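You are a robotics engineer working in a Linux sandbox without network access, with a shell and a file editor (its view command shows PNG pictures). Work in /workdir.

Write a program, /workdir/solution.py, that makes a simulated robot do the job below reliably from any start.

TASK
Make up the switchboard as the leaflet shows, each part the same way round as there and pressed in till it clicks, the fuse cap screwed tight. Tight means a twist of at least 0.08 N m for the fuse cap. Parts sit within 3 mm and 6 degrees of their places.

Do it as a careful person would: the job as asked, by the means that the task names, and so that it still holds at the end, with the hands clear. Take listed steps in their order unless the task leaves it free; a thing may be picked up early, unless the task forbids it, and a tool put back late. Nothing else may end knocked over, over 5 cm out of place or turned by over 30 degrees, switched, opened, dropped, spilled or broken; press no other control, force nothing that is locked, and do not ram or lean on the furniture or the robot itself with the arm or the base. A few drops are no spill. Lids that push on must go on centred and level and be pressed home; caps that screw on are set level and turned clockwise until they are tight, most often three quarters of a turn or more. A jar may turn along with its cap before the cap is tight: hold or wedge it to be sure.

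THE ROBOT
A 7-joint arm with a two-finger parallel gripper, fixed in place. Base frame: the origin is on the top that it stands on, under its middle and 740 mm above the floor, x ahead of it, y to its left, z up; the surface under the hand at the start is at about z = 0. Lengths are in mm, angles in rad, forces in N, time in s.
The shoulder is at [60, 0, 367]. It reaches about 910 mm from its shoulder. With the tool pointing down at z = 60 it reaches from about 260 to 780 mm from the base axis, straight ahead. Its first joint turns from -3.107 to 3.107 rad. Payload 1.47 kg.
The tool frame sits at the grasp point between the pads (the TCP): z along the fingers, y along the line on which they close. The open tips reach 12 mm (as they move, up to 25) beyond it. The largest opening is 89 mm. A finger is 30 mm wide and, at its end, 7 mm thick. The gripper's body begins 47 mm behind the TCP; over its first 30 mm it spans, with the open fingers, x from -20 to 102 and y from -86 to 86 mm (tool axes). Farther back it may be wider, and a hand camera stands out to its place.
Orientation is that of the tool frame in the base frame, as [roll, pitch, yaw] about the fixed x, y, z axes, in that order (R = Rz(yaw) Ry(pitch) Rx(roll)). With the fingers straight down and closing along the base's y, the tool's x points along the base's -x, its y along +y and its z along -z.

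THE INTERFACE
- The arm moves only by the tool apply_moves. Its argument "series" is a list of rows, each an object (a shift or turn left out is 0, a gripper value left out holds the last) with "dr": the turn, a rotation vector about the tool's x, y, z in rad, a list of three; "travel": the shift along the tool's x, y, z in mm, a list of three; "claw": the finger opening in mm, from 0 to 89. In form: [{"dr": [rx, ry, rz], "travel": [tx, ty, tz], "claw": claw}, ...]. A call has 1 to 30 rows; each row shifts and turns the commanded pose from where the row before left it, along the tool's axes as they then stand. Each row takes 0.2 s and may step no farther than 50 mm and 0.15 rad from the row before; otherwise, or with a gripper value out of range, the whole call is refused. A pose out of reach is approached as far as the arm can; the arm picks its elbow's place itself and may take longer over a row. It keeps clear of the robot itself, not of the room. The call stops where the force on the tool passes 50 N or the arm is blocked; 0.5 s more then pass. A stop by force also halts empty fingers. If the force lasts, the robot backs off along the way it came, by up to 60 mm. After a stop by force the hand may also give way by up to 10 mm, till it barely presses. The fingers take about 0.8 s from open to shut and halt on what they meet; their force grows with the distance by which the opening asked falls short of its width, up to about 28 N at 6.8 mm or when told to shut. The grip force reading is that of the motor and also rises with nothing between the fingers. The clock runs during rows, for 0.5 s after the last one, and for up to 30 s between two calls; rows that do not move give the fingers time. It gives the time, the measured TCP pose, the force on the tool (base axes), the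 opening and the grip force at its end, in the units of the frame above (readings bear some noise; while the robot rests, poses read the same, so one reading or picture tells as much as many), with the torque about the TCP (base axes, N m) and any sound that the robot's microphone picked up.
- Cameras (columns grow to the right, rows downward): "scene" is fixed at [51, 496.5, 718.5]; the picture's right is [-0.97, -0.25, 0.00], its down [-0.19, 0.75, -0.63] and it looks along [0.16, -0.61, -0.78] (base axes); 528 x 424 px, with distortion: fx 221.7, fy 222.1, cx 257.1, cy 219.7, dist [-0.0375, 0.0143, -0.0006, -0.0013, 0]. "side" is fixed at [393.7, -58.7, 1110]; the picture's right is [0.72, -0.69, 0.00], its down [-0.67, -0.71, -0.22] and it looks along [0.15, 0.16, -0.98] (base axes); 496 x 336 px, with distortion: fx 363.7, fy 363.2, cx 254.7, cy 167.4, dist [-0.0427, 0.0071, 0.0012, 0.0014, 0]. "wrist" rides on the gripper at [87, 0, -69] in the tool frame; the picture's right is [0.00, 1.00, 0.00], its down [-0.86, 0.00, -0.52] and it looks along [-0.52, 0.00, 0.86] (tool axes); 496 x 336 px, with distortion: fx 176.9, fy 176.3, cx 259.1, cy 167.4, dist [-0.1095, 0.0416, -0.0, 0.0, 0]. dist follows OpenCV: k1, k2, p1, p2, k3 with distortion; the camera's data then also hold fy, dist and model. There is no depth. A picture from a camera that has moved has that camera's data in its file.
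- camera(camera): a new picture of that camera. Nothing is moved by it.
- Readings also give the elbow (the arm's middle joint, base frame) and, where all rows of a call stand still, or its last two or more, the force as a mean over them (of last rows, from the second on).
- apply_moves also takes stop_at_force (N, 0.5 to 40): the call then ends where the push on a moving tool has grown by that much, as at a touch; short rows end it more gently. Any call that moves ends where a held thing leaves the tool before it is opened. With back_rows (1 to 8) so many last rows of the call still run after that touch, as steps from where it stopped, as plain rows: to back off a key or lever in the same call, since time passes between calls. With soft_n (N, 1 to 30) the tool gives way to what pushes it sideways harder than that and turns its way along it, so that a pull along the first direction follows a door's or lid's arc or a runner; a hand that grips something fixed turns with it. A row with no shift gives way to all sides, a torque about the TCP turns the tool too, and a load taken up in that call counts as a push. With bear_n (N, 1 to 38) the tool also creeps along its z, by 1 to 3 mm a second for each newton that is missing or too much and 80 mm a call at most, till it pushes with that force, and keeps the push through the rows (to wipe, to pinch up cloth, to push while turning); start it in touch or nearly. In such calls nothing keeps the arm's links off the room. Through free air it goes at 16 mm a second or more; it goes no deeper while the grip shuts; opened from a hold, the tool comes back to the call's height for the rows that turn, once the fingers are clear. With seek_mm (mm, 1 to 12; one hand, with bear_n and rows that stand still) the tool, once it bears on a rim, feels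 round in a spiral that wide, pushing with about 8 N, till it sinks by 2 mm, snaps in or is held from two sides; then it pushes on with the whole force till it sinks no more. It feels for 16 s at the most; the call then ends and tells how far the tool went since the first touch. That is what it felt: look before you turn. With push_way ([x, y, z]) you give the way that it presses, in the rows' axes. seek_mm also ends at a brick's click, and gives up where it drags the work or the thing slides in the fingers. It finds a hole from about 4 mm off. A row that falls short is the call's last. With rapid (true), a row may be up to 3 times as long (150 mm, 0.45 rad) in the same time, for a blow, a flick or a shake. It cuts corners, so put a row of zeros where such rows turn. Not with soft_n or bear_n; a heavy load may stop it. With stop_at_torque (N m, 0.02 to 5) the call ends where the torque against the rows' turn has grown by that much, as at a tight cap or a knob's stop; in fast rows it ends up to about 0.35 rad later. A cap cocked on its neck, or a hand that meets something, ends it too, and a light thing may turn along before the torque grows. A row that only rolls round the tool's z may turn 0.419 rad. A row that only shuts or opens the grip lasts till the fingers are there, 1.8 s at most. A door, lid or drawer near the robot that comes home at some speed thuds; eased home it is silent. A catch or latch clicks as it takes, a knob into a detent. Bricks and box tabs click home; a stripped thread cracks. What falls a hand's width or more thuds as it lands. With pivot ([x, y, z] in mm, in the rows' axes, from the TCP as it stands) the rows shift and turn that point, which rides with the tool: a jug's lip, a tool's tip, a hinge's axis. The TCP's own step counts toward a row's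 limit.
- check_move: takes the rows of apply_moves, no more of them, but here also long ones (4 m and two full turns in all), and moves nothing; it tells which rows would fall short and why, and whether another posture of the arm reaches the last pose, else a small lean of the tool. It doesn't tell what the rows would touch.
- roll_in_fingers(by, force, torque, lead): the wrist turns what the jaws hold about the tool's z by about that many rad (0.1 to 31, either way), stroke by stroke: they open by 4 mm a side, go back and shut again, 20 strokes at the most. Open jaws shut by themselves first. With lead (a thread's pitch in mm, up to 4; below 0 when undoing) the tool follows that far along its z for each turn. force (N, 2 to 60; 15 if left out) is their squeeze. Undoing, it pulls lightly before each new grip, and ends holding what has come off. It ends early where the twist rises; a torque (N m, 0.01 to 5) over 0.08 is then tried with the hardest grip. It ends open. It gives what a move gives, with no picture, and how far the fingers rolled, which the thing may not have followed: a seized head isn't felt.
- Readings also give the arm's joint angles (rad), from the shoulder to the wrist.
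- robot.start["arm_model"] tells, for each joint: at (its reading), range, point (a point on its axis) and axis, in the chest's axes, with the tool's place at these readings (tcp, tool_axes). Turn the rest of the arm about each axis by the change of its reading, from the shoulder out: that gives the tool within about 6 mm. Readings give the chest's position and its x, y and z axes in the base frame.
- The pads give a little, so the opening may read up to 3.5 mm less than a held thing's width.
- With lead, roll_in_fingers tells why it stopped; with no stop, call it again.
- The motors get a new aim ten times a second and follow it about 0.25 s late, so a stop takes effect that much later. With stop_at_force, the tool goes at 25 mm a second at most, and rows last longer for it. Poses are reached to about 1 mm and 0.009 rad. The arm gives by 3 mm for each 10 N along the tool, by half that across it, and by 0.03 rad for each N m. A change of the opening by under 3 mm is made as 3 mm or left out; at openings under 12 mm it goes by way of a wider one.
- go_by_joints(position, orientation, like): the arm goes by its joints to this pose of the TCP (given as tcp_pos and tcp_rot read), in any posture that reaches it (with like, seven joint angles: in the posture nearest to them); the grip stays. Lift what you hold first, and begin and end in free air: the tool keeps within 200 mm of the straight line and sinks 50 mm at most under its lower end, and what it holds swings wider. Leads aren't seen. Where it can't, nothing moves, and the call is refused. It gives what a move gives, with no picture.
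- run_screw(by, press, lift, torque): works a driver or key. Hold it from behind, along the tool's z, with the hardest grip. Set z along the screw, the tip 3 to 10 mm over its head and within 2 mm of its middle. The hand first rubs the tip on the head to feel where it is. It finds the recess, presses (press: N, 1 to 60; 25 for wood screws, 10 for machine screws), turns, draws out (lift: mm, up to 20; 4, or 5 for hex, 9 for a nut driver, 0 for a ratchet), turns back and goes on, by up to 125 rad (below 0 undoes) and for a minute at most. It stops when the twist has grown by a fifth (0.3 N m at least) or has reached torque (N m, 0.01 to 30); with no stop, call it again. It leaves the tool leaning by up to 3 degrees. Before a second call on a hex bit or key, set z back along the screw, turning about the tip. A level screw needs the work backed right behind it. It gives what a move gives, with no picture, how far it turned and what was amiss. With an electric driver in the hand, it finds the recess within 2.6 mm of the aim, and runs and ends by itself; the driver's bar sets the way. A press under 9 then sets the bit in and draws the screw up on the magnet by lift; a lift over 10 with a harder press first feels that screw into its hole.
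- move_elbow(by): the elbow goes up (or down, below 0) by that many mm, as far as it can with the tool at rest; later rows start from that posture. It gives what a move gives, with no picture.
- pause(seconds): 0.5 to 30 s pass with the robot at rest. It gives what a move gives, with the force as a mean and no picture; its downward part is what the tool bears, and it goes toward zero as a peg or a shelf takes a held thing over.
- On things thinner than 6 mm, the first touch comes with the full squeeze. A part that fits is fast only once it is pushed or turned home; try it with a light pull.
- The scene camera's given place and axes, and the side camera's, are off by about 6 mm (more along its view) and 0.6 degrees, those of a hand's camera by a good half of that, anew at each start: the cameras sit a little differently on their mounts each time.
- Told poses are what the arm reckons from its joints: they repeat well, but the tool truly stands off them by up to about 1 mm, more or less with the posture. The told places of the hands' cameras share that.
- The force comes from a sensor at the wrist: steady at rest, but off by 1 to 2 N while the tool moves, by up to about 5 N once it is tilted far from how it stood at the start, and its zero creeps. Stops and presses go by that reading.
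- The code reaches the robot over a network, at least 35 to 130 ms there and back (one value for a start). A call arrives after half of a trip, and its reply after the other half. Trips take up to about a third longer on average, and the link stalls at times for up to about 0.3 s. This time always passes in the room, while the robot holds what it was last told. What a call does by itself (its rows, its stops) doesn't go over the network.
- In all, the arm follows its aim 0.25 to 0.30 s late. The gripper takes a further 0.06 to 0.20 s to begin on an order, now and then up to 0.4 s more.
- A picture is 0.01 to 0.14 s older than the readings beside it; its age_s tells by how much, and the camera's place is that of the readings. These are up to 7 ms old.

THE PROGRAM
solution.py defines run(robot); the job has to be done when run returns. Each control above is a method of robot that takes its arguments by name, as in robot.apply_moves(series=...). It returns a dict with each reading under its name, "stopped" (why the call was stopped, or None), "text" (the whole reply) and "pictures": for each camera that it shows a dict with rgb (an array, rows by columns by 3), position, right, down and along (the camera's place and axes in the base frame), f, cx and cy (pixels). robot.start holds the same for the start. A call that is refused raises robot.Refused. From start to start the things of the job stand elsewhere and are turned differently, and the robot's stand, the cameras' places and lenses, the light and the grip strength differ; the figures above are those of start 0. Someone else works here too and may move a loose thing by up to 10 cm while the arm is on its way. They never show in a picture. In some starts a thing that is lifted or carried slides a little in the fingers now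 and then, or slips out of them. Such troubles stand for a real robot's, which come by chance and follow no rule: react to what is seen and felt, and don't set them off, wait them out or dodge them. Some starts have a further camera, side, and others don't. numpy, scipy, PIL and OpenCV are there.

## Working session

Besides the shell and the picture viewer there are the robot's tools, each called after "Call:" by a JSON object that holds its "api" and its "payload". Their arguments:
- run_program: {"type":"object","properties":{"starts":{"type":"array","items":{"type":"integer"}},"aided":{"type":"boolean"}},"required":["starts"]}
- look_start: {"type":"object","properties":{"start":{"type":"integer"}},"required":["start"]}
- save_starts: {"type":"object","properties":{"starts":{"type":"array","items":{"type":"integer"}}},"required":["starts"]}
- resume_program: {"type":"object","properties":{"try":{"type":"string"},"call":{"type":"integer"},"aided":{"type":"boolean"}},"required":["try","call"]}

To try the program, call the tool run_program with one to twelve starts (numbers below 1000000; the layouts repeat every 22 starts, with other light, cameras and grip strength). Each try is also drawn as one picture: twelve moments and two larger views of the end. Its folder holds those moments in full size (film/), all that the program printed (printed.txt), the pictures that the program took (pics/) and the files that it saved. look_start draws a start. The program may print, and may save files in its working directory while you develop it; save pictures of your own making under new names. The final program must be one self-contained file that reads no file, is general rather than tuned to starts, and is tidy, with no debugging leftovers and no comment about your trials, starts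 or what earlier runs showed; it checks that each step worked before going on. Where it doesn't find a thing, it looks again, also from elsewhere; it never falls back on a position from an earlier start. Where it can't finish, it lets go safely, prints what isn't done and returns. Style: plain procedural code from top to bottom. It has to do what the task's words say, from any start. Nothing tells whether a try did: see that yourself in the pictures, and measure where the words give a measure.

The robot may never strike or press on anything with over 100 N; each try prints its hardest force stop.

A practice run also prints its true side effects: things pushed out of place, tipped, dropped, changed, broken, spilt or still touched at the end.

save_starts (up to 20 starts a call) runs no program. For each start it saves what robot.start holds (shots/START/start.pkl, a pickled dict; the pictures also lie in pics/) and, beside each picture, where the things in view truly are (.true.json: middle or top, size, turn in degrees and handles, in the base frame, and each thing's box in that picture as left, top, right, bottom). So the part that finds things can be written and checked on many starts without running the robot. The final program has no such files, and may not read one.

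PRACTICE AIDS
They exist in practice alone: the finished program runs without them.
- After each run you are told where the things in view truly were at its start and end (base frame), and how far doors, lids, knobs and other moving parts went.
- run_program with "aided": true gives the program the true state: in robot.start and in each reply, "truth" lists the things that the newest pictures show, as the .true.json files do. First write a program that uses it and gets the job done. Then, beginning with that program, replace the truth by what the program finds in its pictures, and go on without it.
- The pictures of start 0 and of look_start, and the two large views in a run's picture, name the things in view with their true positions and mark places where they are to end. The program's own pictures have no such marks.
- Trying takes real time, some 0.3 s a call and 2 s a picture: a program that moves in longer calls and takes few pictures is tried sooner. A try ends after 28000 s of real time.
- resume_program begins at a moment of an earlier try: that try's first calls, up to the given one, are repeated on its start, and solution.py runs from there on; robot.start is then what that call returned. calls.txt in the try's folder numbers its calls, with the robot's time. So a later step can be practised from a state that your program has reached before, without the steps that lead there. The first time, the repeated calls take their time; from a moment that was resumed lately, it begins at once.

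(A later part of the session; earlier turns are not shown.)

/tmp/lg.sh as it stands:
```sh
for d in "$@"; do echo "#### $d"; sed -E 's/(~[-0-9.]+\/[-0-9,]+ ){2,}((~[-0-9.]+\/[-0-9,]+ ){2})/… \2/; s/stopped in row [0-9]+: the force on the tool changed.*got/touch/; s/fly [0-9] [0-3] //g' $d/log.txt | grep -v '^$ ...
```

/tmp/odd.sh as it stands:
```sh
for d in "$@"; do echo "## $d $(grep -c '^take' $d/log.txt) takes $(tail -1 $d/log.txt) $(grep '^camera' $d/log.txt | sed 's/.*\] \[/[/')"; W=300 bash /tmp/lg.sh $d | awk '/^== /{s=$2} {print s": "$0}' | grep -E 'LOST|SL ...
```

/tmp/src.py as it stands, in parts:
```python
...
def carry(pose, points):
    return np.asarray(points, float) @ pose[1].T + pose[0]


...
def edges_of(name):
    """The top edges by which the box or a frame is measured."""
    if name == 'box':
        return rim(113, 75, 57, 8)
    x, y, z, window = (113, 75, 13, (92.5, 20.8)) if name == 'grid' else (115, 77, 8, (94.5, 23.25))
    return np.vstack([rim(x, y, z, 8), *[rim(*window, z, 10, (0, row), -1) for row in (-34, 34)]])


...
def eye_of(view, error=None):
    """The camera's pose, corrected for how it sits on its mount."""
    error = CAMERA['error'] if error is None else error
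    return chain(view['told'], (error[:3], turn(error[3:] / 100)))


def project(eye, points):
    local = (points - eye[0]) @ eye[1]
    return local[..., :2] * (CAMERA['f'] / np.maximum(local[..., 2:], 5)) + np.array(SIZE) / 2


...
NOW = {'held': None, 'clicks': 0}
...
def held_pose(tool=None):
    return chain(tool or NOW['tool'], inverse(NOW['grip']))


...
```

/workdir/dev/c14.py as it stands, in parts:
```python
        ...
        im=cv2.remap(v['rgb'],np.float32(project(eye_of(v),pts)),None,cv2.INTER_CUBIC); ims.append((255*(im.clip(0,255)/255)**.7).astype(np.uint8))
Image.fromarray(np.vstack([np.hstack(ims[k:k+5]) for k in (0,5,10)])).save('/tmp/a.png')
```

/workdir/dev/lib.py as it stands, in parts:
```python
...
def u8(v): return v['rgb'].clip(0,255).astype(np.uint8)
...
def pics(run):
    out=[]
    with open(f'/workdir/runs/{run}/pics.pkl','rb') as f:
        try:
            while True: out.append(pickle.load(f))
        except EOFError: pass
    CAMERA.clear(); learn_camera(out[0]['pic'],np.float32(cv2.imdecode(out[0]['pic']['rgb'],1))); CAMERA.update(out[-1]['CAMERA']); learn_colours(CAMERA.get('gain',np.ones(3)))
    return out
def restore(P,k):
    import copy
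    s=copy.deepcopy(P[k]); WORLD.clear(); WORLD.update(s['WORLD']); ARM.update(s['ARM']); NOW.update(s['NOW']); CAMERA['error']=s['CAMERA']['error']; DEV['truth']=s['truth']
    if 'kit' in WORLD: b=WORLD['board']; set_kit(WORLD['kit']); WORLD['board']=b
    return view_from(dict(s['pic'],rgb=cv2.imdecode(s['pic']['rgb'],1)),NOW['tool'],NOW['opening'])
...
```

```bash
cd /workdir; for s in 144 130; do W=330 bash /tmp/lg.sh runs/036_start$s | awk '/^== 2/{p=1} p' | head -16;  tail -1 runs/036_start$s/log.txt; done; C=170 bash /tmp/odd.sh runs/036_start1{23,24,25,26,27,29,31,32,33,35} | grep -v 'thumb lift 1\.'
```

```text
== 2 grid t=133.4 real 307
#18 #19 board 1.00 [0.1 0.2] -0.07     
take grid fit cost -0.6 lean 0 open 60
#20 grid scatter 0 share 0.87
grasp True [ 0.2 -0.3  0. ] 50.0 of 50.0
#21 grip 0.65 0.65 SLID [ -0.7 -10.    3.4] [ 0. -4. -0.] floor -1.5 probe 0.3 False thumb -0.2 … ~2.7/-6,4,24 ~2.6/-5,4,27 no click
thumb lift -0.4
== 3 lamp t=184.2 real 369
take lamp fit cost -0.1 lean 0 open 62
#22 inspect lamp {'lamp': 1.76, 'bell push': 1.42, 'power switch': 1.33}
    moved 0.6 0.4° t0
grasp True [ 0.1  0.6 -0.2] 44.8 of 45.0
#23 grip 0.39 0.45  [-5.8 -0.6  1. ] [ 0. -9.  0.] board 0.77 [-0.8  1. ] -0.17 floor 6.0 probe 22.2 True seek 22.2 [-0.4 -3.1] floor 6.0 probe 22.1 True seek 22.2 [-2.8 -0.7] floor 6.0 probe 22.4 True seek 22.3 [-2.3 -0.7] floor 6.0 probe 22.4 True seek 22.3 [ 1.3 -3.1] floor 6.0 probe 22.5 True seek 22.3 [-3.5  2.2] #24 grip 0
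#25 inspect lamp {'lamp': 1.67}
    moved 0.8 0.1° t0
take lamp fit cost -0.1 lean 0 open 62
END t=2986 real 6246
== 2 grid t=188.5 real 327
#26 #27 board 1.00 [-0.3  0.2] 0.01     
take grid fit cost -0.7 lean 0 open 60
#28 grid scatter 0 share 0.86
grasp True [ 0.5 -1.   1.1] 50.0 of 50.0
#29 grip 0.52 0.52 SLID [-0.4  0.8 -0.7] [-0.  1.  0.] floor -1.5 probe 4.1 True seek 3.6 [-0.7 -2.1] floor -1.5 probe 6.0 True seek 1.7 [0.8 6.2] thumb 0.1 … ~2.8/-7,2,25 ~2.8/-7,0,29 no click
thumb lift -0.2
== 3 lamp t=274.7 real 530
#30 #31 inspect lamp {'lamp': 1.75, 'bell push': 1.25, 'power switch': 1.17}
    moved 0.3 0.1° t0
take lamp stage 0 cost 0.3 lean 9 open 40
#32 inspect lamp {'lamp': 1.71}
    moved 0.1 0.0° t0
grasp True [0.1 0.3 0.1] 22.7 of 23.0
#33 grip 0.47 0.45  [ 1.9 -0.6 -0.5] [0. 3. 0.] set down [-0.3 -0.3  0.5] touch
#34 inspect lamp {'lamp': 1.72}
END t=2975 real 7074
## runs/036_start123 25 takes END t=1135 real 1713 [1.05 1.01 1.03] 19
1: grasp False [0.4 0.1 5.3] 18.8 of 12.0
4: #23 inspect fuse holder {}
## runs/036_start124 23 takes END t=1061 real 1545 [0.94 0.94 1.  ] 19
2: #24 grip 0.56 0.56 SLID [-1.   1.1  1.7] [-0. -2.  0.] floor -1.5 probe 4.6 True seek 1.6 [ 0.7 -0.4] thumb 1.4 … ~4.1/-5,1,20 ~3.1/-7,2,23 click
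13: #51 grip -0.01 0.61 SLID [-0.7 -0.5  4.8] [ 0. -1.  0.] board 0.72 [-0.1  0.5] -0.05 floor 9.5 probe 18.0 False ~5.2/-2,2,2 ~2.1/-2,2,3 ~0.1/-1,1,3 no click
## runs/036_start125 23 takes END t=1070 real 1627 [1.   0.94 0.92] 19
5: #25 grip 0.65 0.65  [-0.3  0.3  0.2] [ 0. -1. -1.] board 0.67 [ 0.5 -0.5] 0.03 floor 4.5 probe 21.5 True seek 20.8 [-3.4 -0.3] floor 4.5 probe 21.8 True seek 13.8 [-1.
## runs/036_start126 24 takes END t=1120 real 1609 [0.99 0.95 0.92] 19
## runs/036_start127 24 takes END t=1136 real 1655 [0.98 0.95 0.95] 19
12: #49 grip -0.08 0.77 SLID [-1.9  0.7  8. ] [-0. -1.  0.] board 0.93 [0.6 0. ] -0.09 floor -1.5 probe 20.3 True seek 1.5 [-0.4  0.5] … ~2.7/-6,3,15 ~1.5/-6,2,17 click
18: #78 grip 0.38 0.77 SLID [-1.   1.5  0.1] [-0.  3. -0.] board 0.70 [1.2 0.7] -0.06 floor -0.5 probe 2.0 True rolled 12.008 [483.2 -59.9 104.6]
## runs/036_start129 25 takes END t=1163 real 1649 [1.04 1.04 1.06] 19
18: #75 #76 inspect fuse cap {}
   width grasp True [-0.   0.4  0.6] 0.0 of 18.8
## runs/036_start131 23 takes END t=1119 real 1586 [1.   0.95 0.88] 19
: #0 kit match 45.329533
6: #26 inspect light switch {}
## runs/036_start132 23 takes END t=1061 real 1524 [0.95 0.9  0.85] 19
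## runs/036_start133 23 takes END t=1118 real 1589 [0.92 0.9  0.9 ] 19
3: #20 inspect lamp {}
## runs/036_start135 29 takes END t=1267 real 1748 [1.04 0.99 0.97] 19
1: #14 inspect earth bar {}
5: #39 grip -0.18 0.65 SLID [-1.   0.4  4.1] [ 0. -1. -0.] board 0.87 [ 0.3 -0.1] -0.29 floor 1.5 probe 20.1 True seek 13.6 [-0.7  0.2] … ~0.8/-1,1,10 ~-0.7/-1,1,10 no cl
10: #59 grip -0.17 0.67 SLID [-1.2  0.7  4.8] [-0. -1. -0.] board 0.68 [0.3 0.2] -0.27 floor 1.5 probe 20.6 True seek 1.9 [-0.7 -0.4] no click
```

```bash
cd /workdir; for d in runs/03[456]_*; do W=400 bash /tmp/lg.sh $d | awk '/^== 2 /{p=1} /^== 3 /{exit} p' | grep -E 'grip|thumb' | tr '\n' ' ' | sed -E 's/… ~[^ ]+ ~[^ ]+//g; s/stopped in row [0-9]+: //' | cut -c1-230 | sed "s|^|${d##*t} |"; echo; done | grep .
```

```text
88 #23 grip 0.57 0.57  [-0.1 -0.4 -0.3] [-0.  1.  0.] floor -1.5 probe 1.3 True thumb 1.2  click thumb lift 0.1 
89 #19 grip 0.61 0.61  [-0.7 -0.1  0.2] [-0.  0.  0.] floor -1.5 probe 1.2 True thumb 1.3  click thumb lift -0.1 
122 #19 grip 0.62 0.62  [-0.4  0.2  0. ] [0. 0. 0.] floor -1.5 probe 4.2 True seek 1.4 [1.  1.2] thumb 0.9  click thumb lift -0.5 
128 #24 grip 0.77 0.77  [ 0.1 -0.3 -0.3] [-0.  0.  0.] floor -1.5 probe 1.5 True thumb 1.7  click thumb lift -0.1 
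90 #26 grip 0.47 0.47  [-0.3  0.  -0.1] [0. 0. 0.] floor -1.5 probe 1.9 True thumb 1.2  click thumb lift -0.0 
91 #19 grip 0.75 0.75  [-0.6 -0.  -0.5] [-0.  0.  0.] floor -1.5 probe 0.8 True thumb 1.2  click thumb lift -0.3 
92 #21 grip 0.80 0.80 SLID [-0.8 -0.3  2.1] [ 0. -3.  0.] floor -1.5 probe 2.3 True thumb 0.9  click thumb lift -0.4 
93 #19 grip 0.57 0.57 SLID [-0.3  0.6 -0.4] [0. 1. 0.] floor -1.5 probe 5.1 True seek 4.4 [ 0.8 -3.2] floor -1.5 probe 4.2 True seek 0.7 [ 1.4 -0.9] thumb 1.1  click thumb lift -0.3 
94 #19 grip 0.56 0.56  [-0.2  0.7 -0.7] [-0.  0.  0.] floor -1.5 probe 3.0 True seek 1.2 [ 0.3 -1.8] thumb 1.3  click thumb lift -0.1 
95 #19 grip 0.70 0.70  [-0.3  1.  -0.5] [-0.  1.  0.] floor -1.5 probe 2.8 True seek 1.1 [-1.5 -1.2] thumb 1.3  click thumb lift -0.2 
96 #28 grip 0.70 0.70  [-0.2 -0.3 -0.7] [0. 0. 0.] floor -1.5 probe 1.1 True thumb 0.9  click thumb lift -0.3 
97 #28 grip 0.77 0.77  [-0.6  0.2 -1.2] [-0.  0. -0.] floor -1.5 probe 1.0 True thumb 1.4  click thumb lift -0.0 
98 #19 grip 0.57 0.57 SLID [-0.9  1.3 -0.5] [-0.  1.  0.] floor -1.5 probe 5.5 True seek 2.1 [ 0.2 -1.7] thumb 1.2  click thumb lift -0.0 
99 #19 grip 0.50 0.50  [-0.4  0.7 -0.6] [0. 0. 0.] floor -1.5 probe 1.1 True thumb 1.3  click thumb lift -0.1 
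123 #20 grip 0.69 0.69  [-0.2  0.6 -0.8] [0. 0. 0.] floor -1.5 probe 1.4 False thumb 1.2  click thumb lift -0.1 
124 #24 grip 0.56 0.56 SLID [-1.   1.1  1.7] [-0. -2.  0.] floor -1.5 probe 4.6 True seek 1.6 [ 0.7 -0.4] thumb 1.4  click thumb lift 0.1 
125 #19 grip 0.77 0.77  [-0.2 -0.2 -1.1] [ 0.  0. -0.] floor -1.5 probe 1.3 True thumb 1.4  click thumb lift 0.1 
126 #29 grip 0.67 0.67  [-0.1 -0.2 -0.5] [-0.  0.  0.] floor -1.5 probe 1.3 True thumb 0.7  click thumb lift -0.4 
127 #19 grip 0.51 0.51  [-0.4 -0.  -0.4] [0. 0. 0.] floor -1.5 probe 1.3 True thumb 0.7  click thumb lift -0.5 
129 #19 grip 0.51 0.51  [-0.1  0.1 -0.6] [0. 0. 0.] floor -1.5 probe 1.1 True thumb 0.8  click thumb lift -0.7 
130 #29 grip 0.52 0.52 SLID [-0.4  0.8 -0.7] [-0.  1.  0.] floor -1.5 probe 4.1 True seek 3.6 [-0.7 -2.1] floor -1.5 probe 6.0 True seek 1.7 [0.8 6.2] thumb 0.1  no click thumb lift -0.2 
131 #19 grip 0.64 0.64  [-0.1  0.2  0.4] [ 0.  0. -0.] floor -1.5 probe 1.2 True thumb 1.0  click thumb lift -0.3 
132 #19 grip 0.56 0.56  [-0.3  0.8  0. ] [-0.  0.  0.] floor -1.5 probe 1.3 True thumb 1.2  click thumb lift -0.0 
133 #19 grip 0.77 0.77  [-0.7  0.5 -0.4] [-0.  0.  0.] floor -1.5 probe 1.5 True thumb 1.4  click thumb lift 0.1 
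135 #28 grip 0.56 0.56  [-1.  -0.3  0.2] [-0.  0.  0.] floor -1.5 probe 1.7 True thumb 1.3  click thumb lift -0.2 
144 #21 grip 0.65 0.65 SLID [ -0.7 -10.    3.4] [ 0. -4. -0.] floor -1.5 probe 0.3 False thumb -0.2  no click thumb lift -0.4 
```

```bash
cd /workdir/dev; export OMP_NUM_THREADS=1 OPENBLAS_NUM_THREADS=1; cat > c15.py <<'E'
from lib import *
from PIL import Image
ims=[]
for run,k in (('036_start144',21),('036_start130',29),('036_start124',24),('034_start88',61)):
    P=pics(run); v=restore(P,k); name=NOW['held']['name']; im=cv2.resize((255*(u8(v)/255)**.7).astype(np.uint8),None,fx=1.45,fy=1.45,interpolation=cv2.INTER_CUBIC)
    E=edges_of(name)
    for u in project(eye_of(v),carry(held_pose(),E[:,:3])): cv2.circle(im,tuple(np.int32(((u+.5)*1.45-.5)*16)),24,(0,255,255),-1,cv2.LINE_AA,4)
    ims.append(im)
Image.fromarray(np.vstack([np.hstack(ims[k:k+2]) for k in (0,2)])).save('/tmp/a.png')
E
python3 c15.py
```

```text
(no output)
```

View /tmp/a.png

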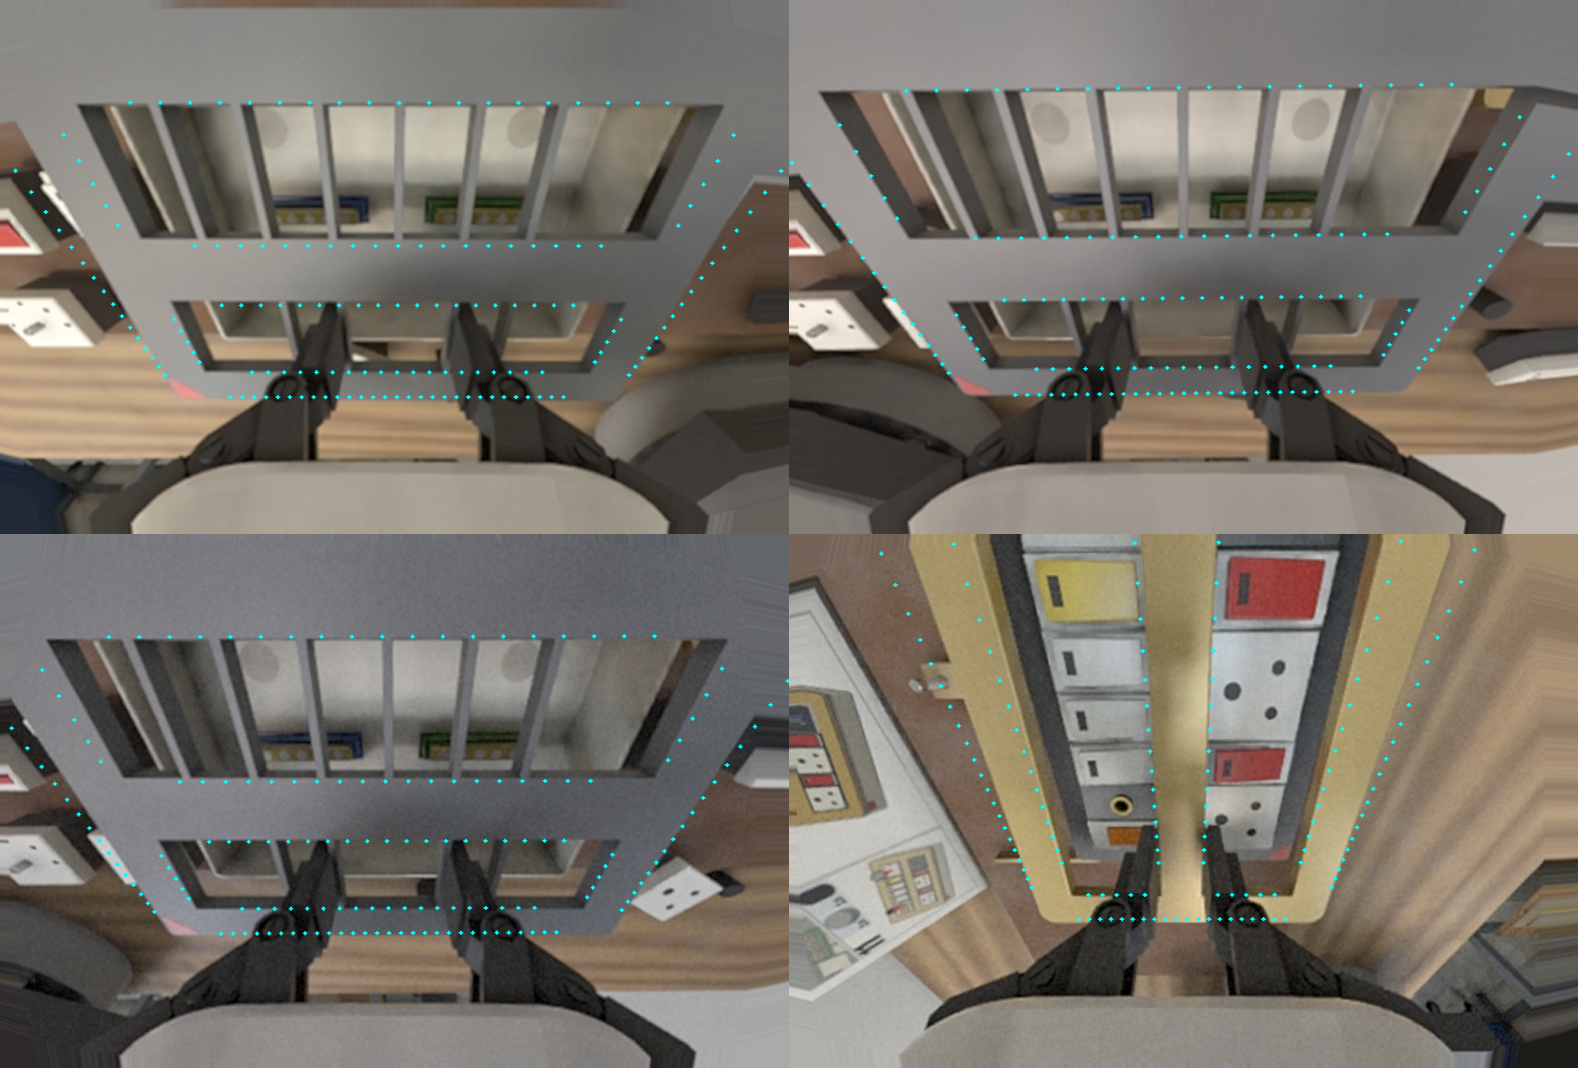

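```bash
cd /workdir; wc -l dev/p?_*.py; cat dev/p0_head.py dev/p1_models.py
```

```text
   64 dev/p0_head.py
  210 dev/p1_models.py
  144 dev/p2_camera.py
  141 dev/p3_colour.py
  359 dev/p4_find.py
  119 dev/p5_room.py
  180 dev/p6_grips.py
  135 dev/p7_move.py
  202 dev/p8_look.py
  307 dev/p9_job.py
 1861 total
"""Makes up the switchboard with the wrist camera, the force sensor and the microphone.

The parts are found by fitting solid models to the pictures, gripped where the hand has room,
stood upright where need be, and pressed into their places in the leaflet's order.
Lengths are in mm, angles in rad and forces in N. A pose is a pair (position, rotation matrix).
"""
import itertools
import re

import cv2
import numpy as np
from scipy import ndimage, optimize
from scipy.spatial.transform import Rotation

UP = np.array([0., 0., 1.])
RANDOM = np.random.default_rng(1)


# ---------------------------------------------------------------- poses

def turn(vector):
    return cv2.Rodrigues(np.asarray(vector, float))[0]


def turn_of(matrix):
    return Rotation.from_matrix(matrix).as_rotvec()


def placed(x=0., y=0., z=0., yaw=0.):
    return np.array([x, y, z], float), turn(UP * yaw)


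def down(yaw):
    """The tool pointing down, its camera on the side of the given direction."""
    return turn(UP * yaw) @ np.diag([1., -1., -1.])


def chain(outer, inner):
    return outer[0] + outer[1] @ inner[0], outer[1] @ inner[1]


def inverse(pose):
    return -pose[1].T @ pose[0], pose[1].T


def carry(pose, points):
    return np.asarray(points, float) @ pose[1].T + pose[0]


def shifted(pose, shift):
    return pose[0] + shift, pose[1]


def yaw_of(pose):
    return np.arctan2(pose[1][1, 0], pose[1][0, 0])


def tilt_of(pose):
    return np.arccos(np.clip(pose[1][2, 2], -1, 1))


def apart(a, b):
    return np.linalg.norm(a[0] - b[0]), np.linalg.norm(turn_of(a[1] @ b[1].T))


# ---------------------------------------------------------------- what the things look like

# For each stuff: its shades on faces that look up, and on upright faces, in a neutral light.
DARK = [(10, 8, 6), (23, 19, 15), (38, 35, 31)]
COLOURS = {
    'white': ([(140, 136, 124), (214, 211, 198), (290, 285, 265)], [(45, 40, 32), (86, 79, 67), (160, 152, 135)]),
    'black': ([(25, 25, 24), (95, 95, 92)], DARK),
    'slate': ([(38, 38, 38), (61, 61, 62), (150, 150, 155)], DARK),
    'grey': ([(75, 75, 75), (150, 150, 150)], [(28, 26, 24), (75, 72, 68)]),
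    'steel': ([(70, 70, 70), (132, 130, 124), (270, 265, 245)], [(30, 24, 20), (52, 42, 36), (130, 122, 108)]),
    'mark': ([(25, 22, 18), (130, 122, 110)], [(10, 8, 6), (70, 65, 58)]),
    'red': ([(130, 35, 32), (181, 50, 46), (230, 65, 60), (250, 190, 180)], [(45, 14, 12), (140, 40, 35)]),
    'orange': ([(190, 95, 35), (250, 135, 50), (260, 215, 170)], [(90, 42, 16), (200, 100, 38)]),
    'yellow': ([(165, 138, 45), (235, 198, 62), (255, 235, 150)], [(60, 48, 16), (175, 145, 46)]),
    'brass': ([(70, 60, 35), (124, 106, 58), (240, 205, 120), (255, 255, 230)], [(35, 28, 15), (90, 72, 40)]),
    'blue': ([(60, 80, 150), (36, 40, 66), (80, 78, 88)], [(14, 15, 25), (30, 38, 85)]),
    'green': ([(60, 115, 62), (35, 52, 26), (95, 100, 62)], [(12, 18, 8), (32, 62, 26)]),
    'gold': ([(130, 104, 58), (166, 137, 80), (250, 220, 140)], [(45, 33, 15), (100, 78, 40)]),
    'cream': ([(110, 104, 90), (200, 193, 173), (255, 250, 230)], [(55, 50, 40), (170, 163, 143)]),
    'port': ([(60, 72, 135), (140, 155, 200)], [(25, 30, 60), (80, 90, 140)]),
    'mat': ([(48, 34, 26), (80, 58, 45), (120, 90, 74)], [(26, 18, 13), (48, 34, 26)]),
    'wood': ([(55, 43, 31), (104, 83, 61), (185, 142, 100)], [(32, 24, 17), (55, 43, 31)]),
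}
STUFF = {name: 3 * k for k, name in enumerate(COLOURS)}
SHADES = [(name, np.array(shades)) for name, (top, side) in COLOURS.items() for shades in (top, side + top, side)]


def slant_of(rise):
    """Which shades suit a face whose normal rises so: 0 looks up, 1 slants, 2 is upright."""
    return np.int32(rise < .85) + (rise < .2)


def block(colour, x, y, low, high, at=(0, 0)):
    """An upright prism, given by its half sizes."""
    return colour, np.array([(x, y), (-x, y), (-x, -y), (x, -y)], float) + at, low, high


def disc(colour, radius, low, high, at=(0, 0)):
    angles = np.linspace(0, 2 * np.pi, 20 if radius > 5 else 8, endpoint=False)
    return colour, radius * np.c_[np.cos(angles), np.sin(angles)] + at, low, high


def module(colour, half, *marks):
    return [block(colour, half, 22.5, 22, 31), block('black', half - 1.8, 20.3, 0, 22), *marks]


def switch(colour):
    rocker = [block(colour, 8.8, 5.87, 31, 34.6 + .8 * step, (0, 11.74 * step)) for step in (-1, 0, 1)]
    return module('white', 11.5, *rocker, block('mark', 4.5, 2, 35.4, 35.6, (0, 12)))


def bar(colour):
    return [block(colour, 30, 6, 0, 11), block('brass', 27, 4, 11, 17),
            *[disc('steel', 2.6, 17, 18, (x, 0)) for x in (-21, -10.5, 0, 10.5, 21)]]


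def frame(colour, x, y, height, far, near, window):
    """A flat frame with a middle rib and two rows of windows, each row given by its crossbars."""
    rails = [block(colour, x, 34 - window, 0, height)]
    for side, bars in ((1, far), (-1, near)):
        rails.append(block(colour, x, (y - 34 - window) / 2, 0, height, (0, side * (y + 34 + window) / 2)))
        rails += [block(colour, (b - a) / 2, window, 0, height, ((a + b) / 2, side * 34)) for a, b in bars]
    return rails


def crossbars(*places):
    return [(-113, -92.5), (92.5, 113), *[(x - 1.5, x + 1.5) for x in places]]


SHAPES = {
    'neutral bar': bar('blue'),
    'earth bar': bar('green'),
    'lamp': module('white', 11.5, block('orange', 6.8, 11.8, 31, 34)),
    'fuse holder': module('grey', 11.5, disc('brass', 5.8, 31, 36), disc('mark', 3.5, 36, 36.1)),
    'light switch': switch('white'),
    'bell push': switch('yellow'),
    'power switch': switch('red'),
    'fan regulator': module('white', 23.25, disc('steel', 3, 31, 40), *[
        disc('mark', 2 - k / 5, 31, 31.2, 19.2 * np.array([np.cos(k * np.pi / 4), np.sin(k * np.pi / 4)]))
        for k in range(5)]),
    'socket': module('white', 23.25, disc('mark', 4, 31, 31.2, (0, 11)),
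                     *[disc('mark', 3, 31, 31.2, (x, -8.3)) for x in (-9.5, 9.5)]),
    'charger': module('slate', 23.25, *[piece for y in (-8, 8) for piece in (
        block('steel', 7.5, 3.7, 31, 31.5, (0, y)), block('port', 6, 2.2, 31.5, 31.7, (0, y)))]),
    'knob': [disc('steel', 14.8, 0, 14.4), disc('steel', 13.5, 14.4, 15), disc('mark', 3.2, -.1, 0)],
    'fuse cap': [disc('black', 9.4, 0, 18), disc('mark', 5.6, -.1, 0)],
    'fuse': [disc('white', 3, .1, 31.9), disc('steel', 3.2, 0, 7), disc('steel', 3.2, 25, 32)],
    'grid': frame('grey', 113, 75, 13, crossbars(-70.5, -47, -23.5, 0, 23.5, 47), crossbars(-47, -23.5, 23.5, 47), 20.8),
    'face plate': frame('gold', 115, 77, 8, *[[(-115, -94.5), (94.5, 115)]] * 2, 23.25),
    'box': [block('cream', 110, 72, 12, 15), *[block('cream', 113, 1.5, 12, 57, (0, y)) for y in (-73.5, 73.5)],
            *[block('cream', 1.5, 72, 12, 57, (x, 0)) for x in (-111.5, 111.5)],
            block('blue', 32, 8, 15, 15.2, (-50, 0)), block('green', 32, 8, 15, 15.2, (50, 0))],
    'mat': [block('mat', 390, 160, 0, 12, (0, 45)), block('wood', 9.5, 9.5, 12, 26, (0, 150)),
            *[block('wood', 2.5, 50, 12, 24, (x, 127)) for x in (-358, -152, 152, 358)],
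            *[block('wood', 5, 7, 12, 26, (x, 127)) for x in (-330, -180, 180, 330)],
            *[block('wood', 68, 5.5, 12, 24, (0, y)) for y in (-81.5, 81.5)],
            *[block('wood', 5.5, 45, 12, 24, (x, 0)) for x in (-119.5, 119.5)]],
    'leaflet': [block('white', 212, 4, 0, 315)],
    'stand': [block('black', 139, 173, 70, 102, (3, 37)), disc('black', 132, 0, 70),
              disc('white', 55, 102, 300, (60, 0)), disc('black', 40, 102, 900, (-85, 160))],
    'finger': [block('black', 15, 3.5, -20, 0, (0, 3.5)), block('black', 15, 5.5, -40, -20, (0, 5.5)),
               block('black', 15, 9.5, -52, -40, (0, 9.5)), block('black', 15, 18, -72, -52, (0, 18))],
    'palm': [block('grey', 22, 50, -77, -47), block('grey', 38, 58, -170, -77), block('grey', 42, 42, -295, -170),
             block('black', 12, 30, -127, -73, (-48, 0)), block('black', 27, 6, -140, -85, (63, 0)),
             block('black', 17, 16, -105, -60, (99, 0))],
    'link': [block('white', 48, 48, -48, 48)],
    'table': [block('wood', 1500, 1500, -50, 0)],
    'walls': [block('white', 900, 50, 0, 1500, (0, 455)), block('white', 50, 900, 0, 1500, (675, 0))],
    'easel': [block('white', 215, 70, -60, 315, (0, 70))],
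    'box margin': [*[block('cream', 122, 4.5, 12, 57, (0, y)) for y in (-79.5, 79.5)],
                   *[block('cream', 4.5, 75, 12, 57, (x, 0)) for x in (-117.5, 117.5)]],
}
ROUND = ('knob', 'fuse cap', 'fuse')
FRAMES = ('grid', 'face plate')
MODELS = {}


def corners_of(piece):
    _, outline, low, high = piece
    return np.vstack([np.c_[outline, np.full(len(outline), z)] for z in (low, high)])


def outward(outline):
    along = np.roll(outline, -1, 0) - outline
    return np.c_[along[:, 1], -along[:, 0]] / np.linalg.norm(along, axis=1)[:, None]


def planes_of(piece):
    """The normals of a prism's faces, and how far out along them the faces lie."""
    if id(piece) not in MODELS:
        _, outline, low, high = piece
        sides = outward(outline)
        MODELS[id(piece)] = (np.vstack([np.c_[sides, np.zeros(len(sides))], -UP, UP]),
                             np.r_[(outline * sides).sum(1), -low, high], piece)
    return MODELS[id(piece)][:2]


def depth_in(piece, points):
    """How deep points lie in a prism; below 0 outside."""
    normals, offsets = planes_of(piece)
    return (offsets[:, None] - normals @ points.T).min(0)


def spread(length, gap):
    count = max(1, int(np.ceil(length / gap)))
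    return (np.arange(count) + .5) / count


def surface(name, gap):
    """Points about gap apart on a shape's open surface: rows of position, normal, area, colour."""
    if (name, gap) not in MODELS:
        rows = []
        for piece in SHAPES[name]:
            colour, outline, low, high = piece
            code, least, size = STUFF[colour], outline.min(0), np.ptp(outline, axis=0)
            flat = np.array([[*(least + size * (u, v)), low] for u in spread(size[0], gap) for v in spread(size[1], gap)])
            area = size.prod() / len(flat)
            for x, y, _ in flat[depth_in(piece, flat) >= 0]:
                rows += [(x, y, high, 0, 0, 1, area, code), (x, y, low, 0, 0, -1, area, code)]
            if high - low > 1:
                for a, b, normal in zip(outline, np.roll(outline, -1, 0), outward(outline)):
                    length = np.linalg.norm(b - a)
                    spots = list(itertools.product(spread(length, gap), spread(high - low, gap)))
                    rows += [(*(a + (b - a) * u), low + (high - low) * v, *normal, 0, length * (high - low) / len(spots), code)
                             for u, v in spots]
        rows = np.array(rows)
        covered = np.any([depth_in(piece, rows[:, :3] + .05 * rows[:, 3:6]) > 0 for piece in SHAPES[name]], axis=0)
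        MODELS[name, gap] = rows[~covered].astype(np.float32)
    return MODELS[name, gap]


def rim(x, y, z, gap, at=(0, 0), sign=1):
    """Points along the outline of a level rectangle: rows of position and the way out of the solid."""
    _, outline, _, _ = block('', x, y, z, z, at)
    return np.array([(*(a + (b - a) * u), z, *(sign * normal), 0)
                     for a, b, normal in zip(outline, np.roll(outline, -1, 0), outward(outline))
                     for u in .1 + .8 * spread(np.linalg.norm(b - a), gap)])


def edges_of(name):
    """The top edges by which the box or a frame is measured."""
    if name == 'box':
        return rim(113, 75, 57, 8)
    x, y, z, window = (113, 75, 13, (92.5, 20.8)) if name == 'grid' else (115, 77, 8, (94.5, 23.25))
    return np.vstack([rim(x, y, z, 8), *[rim(*window, z, 10, (0, row), -1) for row in (-34, 34)]])


def corners_in(name):
    return np.vstack([corners_of(piece) for piece in SHAPES[name]])


def same_turns(name):
    """The turns about its upright that make no difference to a part."""
    if name in ROUND:
        return np.arange(24) * np.pi / 12
    return (0, np.pi) if name in ('lamp', 'fuse holder', 'charger', 'neutral bar', 'earth bar') else (0,)


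def centre_of(name):
    return UP * max(high for _, _, _, high in SHAPES[name][:2]) / 2


def fingertip(opening):
    """How far the tips reach beyond the TCP."""
    return np.sqrt(55 ** 2 - (opening - 17) ** 2 / 4) - 29.8


def fingers(tool, opening):
    return [('finger', chain(tool, placed(0, side * opening / 2, fingertip(opening), np.pi * (side < 0)))) for side in (1, -1)]
```

```bash
cd /workdir; cat dev/p8_look.py
```

```text
# ---------------------------------------------------------------- looking

ROUNDS = ((0, 140), (-260, 100), (-380, -60), (-200, -90), (0, -140), (200, -90), (380, -60), (260, 100))
OUTSKIRTS = ((-500, 150), (-500, -200), (-250, -280), (0, -280), (250, -280), (500, -200), (500, 150))
LEVEL = (20, 20, .01, .01, .01, 10)


def measure_box(rough, views):
    """Measures the box, and how the camera sits on its mount, from many first guesses. Returns the best share and pose."""
    fits = []
    for x, y in itertools.product(range(-16, 17, 8), repeat=2):
        CAMERA['error'] = np.zeros(6)
        (kit,), share = fit_edges(views, [(edges_of('box'), chain(rough, placed(x, y)), 1)], (8, 6, 4, 2), LEVEL, True)
        fits.append((share, kit, CAMERA['error']))
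    share, kit, CAMERA['error'] = max(fits, key=lambda fit: fit[0])
    return share, kit


def locate_kit():
    """Finds the kit and measures the box. Returns the close views that were taken."""
    for target in ((430, 0, 0), (350, -300, 0), (350, 300, 0), (100, -450, 0), (100, 450, 0)):
        wide = tour([(target, 540, 0)])
        match = 0
        for level in (1.1, .85, 1.4):
            if wide and match < 45:
                learn_colours(level * CAMERA['cast'])
                match, kit = find_kit(wide[0])
        log('kit match', match)  # dev
        if match >= 45:
            set_kit(kit)
            views = look_at(kit[0] + UP * 40, 260, (-1.5, 0, 1.5))
            share, kit = measure_box(sharpen_kit(kit, wide + views), views)
            log('box share', share, kit[0], yaw_of(kit))  # dev
            if share > .85:
                floor = carry(kit, [(x, y, 15) for x in range(-70, 71, 10) for y in (-30, -22, 22, 30)])
                learn_colours(np.mean([np.median(pixels(view['rgb'], project(eye_of(view), floor)), 0) for view in views], 0)
                              / (200, 193, 173))
                set_kit(kit)
                return views
            CAMERA['error'] = np.zeros(6)
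    raise RuntimeError('the kit was not found')


def locate_frame(thing, views):
    """Measures where the grid or the plate lies, searching round its last place if need be. Tells whether it was found."""
    name, rough, heights = thing['name'], thing['pose'], height_map(known(thing))
    level = placed(yaw=yaw_of(rough))[1]
    for view in views:
        explain(view, known(thing))
    for scatter in (0, 30, 70):
        if scatter:
            spots = thing['pose'][0] + RANDOM.normal(size=(6, 3)) * scatter
            close = best_views(views, thing['pose'][0], 3) or views
            _, rough = max((settle(name, close, heights, spot, level, (30, 30, .15, .15, .2), 14, 9) for spot in spots),
                           key=lambda found: found[0])
        play = (10, 10, 5, 5, 5, 5) if scatter or tilt_of(rough) > .02 else LEVEL
        (pose,), share = fit_edges(views, [(edges_of(name), rough, 0)], (4, 3, 2, 1.5), play)
        log(name, 'scatter', scatter, 'share %.2f' % share)  # dev
        if share > .55:
            thing['pose'] = pose
            return True
    return False


def find_frame(thing):
    """Looks round the last place of the grid or the plate, from several sides, till it is found."""
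    spot = thing['pose'][0]
    for distance, spins_to_try in ((320, (-1.2, 0, 1.2)), (420, (-.6, .6, 1.8)), (260, (-1.8, -.3, .9))):
        views = look_at(spot, distance, spins_to_try)
        if views and locate_frame(thing, views):
            return True
    raise RuntimeError('the %s was not found' % thing['name'])


def look_closer(spots):
    """Takes two more looks at each spot and enters what is there, while parts are missing."""
    for spot in spots:
        if missing():
            log('closer', carry(inverse(WORLD['kit']), spot).round())  # dev
            discover(look_at(spot, 210, (-.8, .8)), 120)


def survey():
    """Finds the kit and all its parts, and calibrates the camera on the way."""
    views = locate_kit()
    views += tour([(carry(WORLD['kit'], (x, y, 25)), 290, 0) for x, y in ROUNDS])
    for name, home in (*HOMES.items(), ('fuse', placed(0, 150, 12))):
        pose = chain(WORLD['kit'], home)
        WORLD['things'].append({'name': name, 'pose': pose, 'options': {name: (9, pose)}, 'play': IN_HOLE})
    frames = [thing for thing in WORLD['things'][:2] if locate_frame(thing, views)]
    poses, _ = fit_edges(views, [(edges_of('box'), WORLD['kit'], 1)] + [(edges_of(thing['name']), thing['pose'], 1) for thing in frames],
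                         (4, 3, 2, 1.5), LEVEL, True)
    set_kit(poses[0])
    for thing, pose in zip(frames, poses[1:]):
        thing['pose'] = pose
    look_closer(discover(views)[:5])
    log_world()  # dev


def forget(thing):
    WORLD['things'] = [other for other in WORLD['things'] if other is not thing]


def review(views):
    """Forgets the parts that the views show to be gone, and enters the new ones. Returns the unexplained spots."""
    for thing in [thing for thing in WORLD['things'] if thing['name'] not in FRAMES and not thing.get('play')]:
        close = [view for view in views if np.linalg.norm(eye_of(view)[0] - middle_of(thing)) < 330]
        for view in close:
            explain(view, known(thing))
        close = [view for view in close if lookup(view, carry(thing['pose'], corners_in(thing['name'])))[1].mean() > .7]
        if close and likeness_at(thing['name'], thing['pose'], close) < .1 * SIZES[thing['name']]:
            log('gone', thing['name'])  # dev
            forget(thing)
    return discover(views, 120)


def hunt(name):
    """Looks all over the table for a part."""
    log('hunt', name)  # dev
    rounds = [[(carry(WORLD['kit'], (x, y, 25)), 290, spin) for x, y in ((0, 0), *ROUNDS)] for spin in (0, 1.2)]
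    rounds.append([(carry(WORLD['kit'], (x, y, 0)), 330, 0) for x, y in OUTSKIRTS])
    for targets in rounds:
        views = tour(targets)
        left = review(views)
        for target, _, _ in targets:
            rummage(name, best_views(views, target + UP * 50, 3), placed(*target), False)
        if not named(name):
            look_closer(left[:4])
        if named(name):
            return
    raise RuntimeError('the %s was not found' % name)


def inspect(thing, views):
    """Measures a loose part anew and checks what it is. Tells whether it is still known under its name."""
    name, before = thing['name'], thing['pose']
    if name in FRAMES:
        return locate_frame(thing, views) or find_frame(thing)
    for view in views:
        explain(view, known(thing))
    if thing.get('play') and len(thing.get('tried', [])) < 4:
        pose, share = align(views, name, before, thing['play'])
        options = {name: (1 + share, pose)} if share > .2 else {}
    else:
        options = identify(views, height_map(known(thing)), middle_of(thing), thing)
    log('inspect', name, {k: round(float(v[0]), 2) for k, v in options.items()})  # dev
    earlier = {other: quality for other, (quality, _) in thing['options'].items()}
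    for other, (quality, pose) in options.items():
        options[other] = quality + .5 * max(earlier.get(other, 0) - max(earlier.values()), -.2), pose
    thing.update(options=options, name=None)
    assign()
    if thing['name'] != name:
        NOW['missed'] = before
        return False
    pose = thing['pose']
    unsure = abs(pose[1][2, 2]) < .6 and (name in ROUND or marks_shown(name, pose, views) < .3)
    twins = [chain(chain(pose, change), placed(yaw=spin)) for change in look_alikes(name)[:4 if unsure else 1] for spin in same_turns(name)]
    thing['pose'] = min(twins, key=lambda twin: apart(twin, before)[1])
    log_truth(name, thing['pose'], before)  # dev
    return True


def hide(view, things):
    """Masks what these things cover in a view."""
    if things:
        view['free'] = view['free'] & ~ndimage.binary_dilation(trace(eye_of(view), things)[1], iterations=3)


def measure_board(views):
    """Measures the board's place by its topmost frame."""
    name, place = [('box', placed()), *[part for part in WORLD['fitted'] if part[0] in FRAMES]][-1]
    for view in views:
        if name == 'grid':
            hide(view, [(other, chain(WORLD['board'], spot)) for other, spot in WORLD['fitted'][3:]])
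        if NOW['held']:
            hide(view, [(NOW['held']['name'], held_pose())])
    (pose,), share = fit_edges(views, [(edges_of(name), chain(WORLD['board'], place), int(name == 'box'))],
                               (3, 2, 1.5), (1, 1, .01, .01, .01, 1))
    log('board %.2f' % share, (chain(inverse(WORLD['kit']), chain(pose, inverse(place)))[0][:2]).round(1), '%.2f' % np.degrees(yaw_of(pose) - yaw_of(WORLD['kit'])), end=' ')  # dev
    if share > .4:
        WORLD['board'] = chain(pose, inverse(place))


def measure_grip(view):
    """Checks whether the part has slid in the fingers, and notes how it sits now. Tells whether it could be made out."""
    name, start, axes = NOW['held']['name'], held_pose(), NOW['tool'][1]
    explain(view, [])
    if name in FRAMES:
        (pose,), share = fit_edges([view], [(edges_of(name), start, 0)], (8, 5, 3, 2, 1.5), (3, 3, 2, 5, 5, 1))
        slid = share > .4 and (apart(pose, start)[0] > 2.5 or apart(pose, start)[1] > .012)
        before = share  # dev
    else:
        before = align([view], name, start, (.5, .5, .4, .1, .1, .2), axes, 4)[1]
        guesses = [shifted(start, shift) for shift in (0 * UP, -4 * UP, -8 * UP, 5 * axes[:, 0], -5 * axes[:, 0])]
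        pose, share = max((align([view], name, guess, (2, .5, 4, .2, 3, .3), axes, 10) for guess in guesses[:1 if before > .5 else 5]),
                          key=lambda fit: fit[1])
        slid = share > max(before + .2, .55)
    log('grip %.2f %.2f' % (before, share), 'SLID' * bool(slid), (axes.T @ (pose[0] - start[0])).round(1), np.degrees(axes.T @ turn_of(pose[1] @ start[1].T)).round(0), end=' ')  # dev
    if slid:
        NOW['grip'] = chain(inverse(pose), NOW['tool'])
    return share > .15
```

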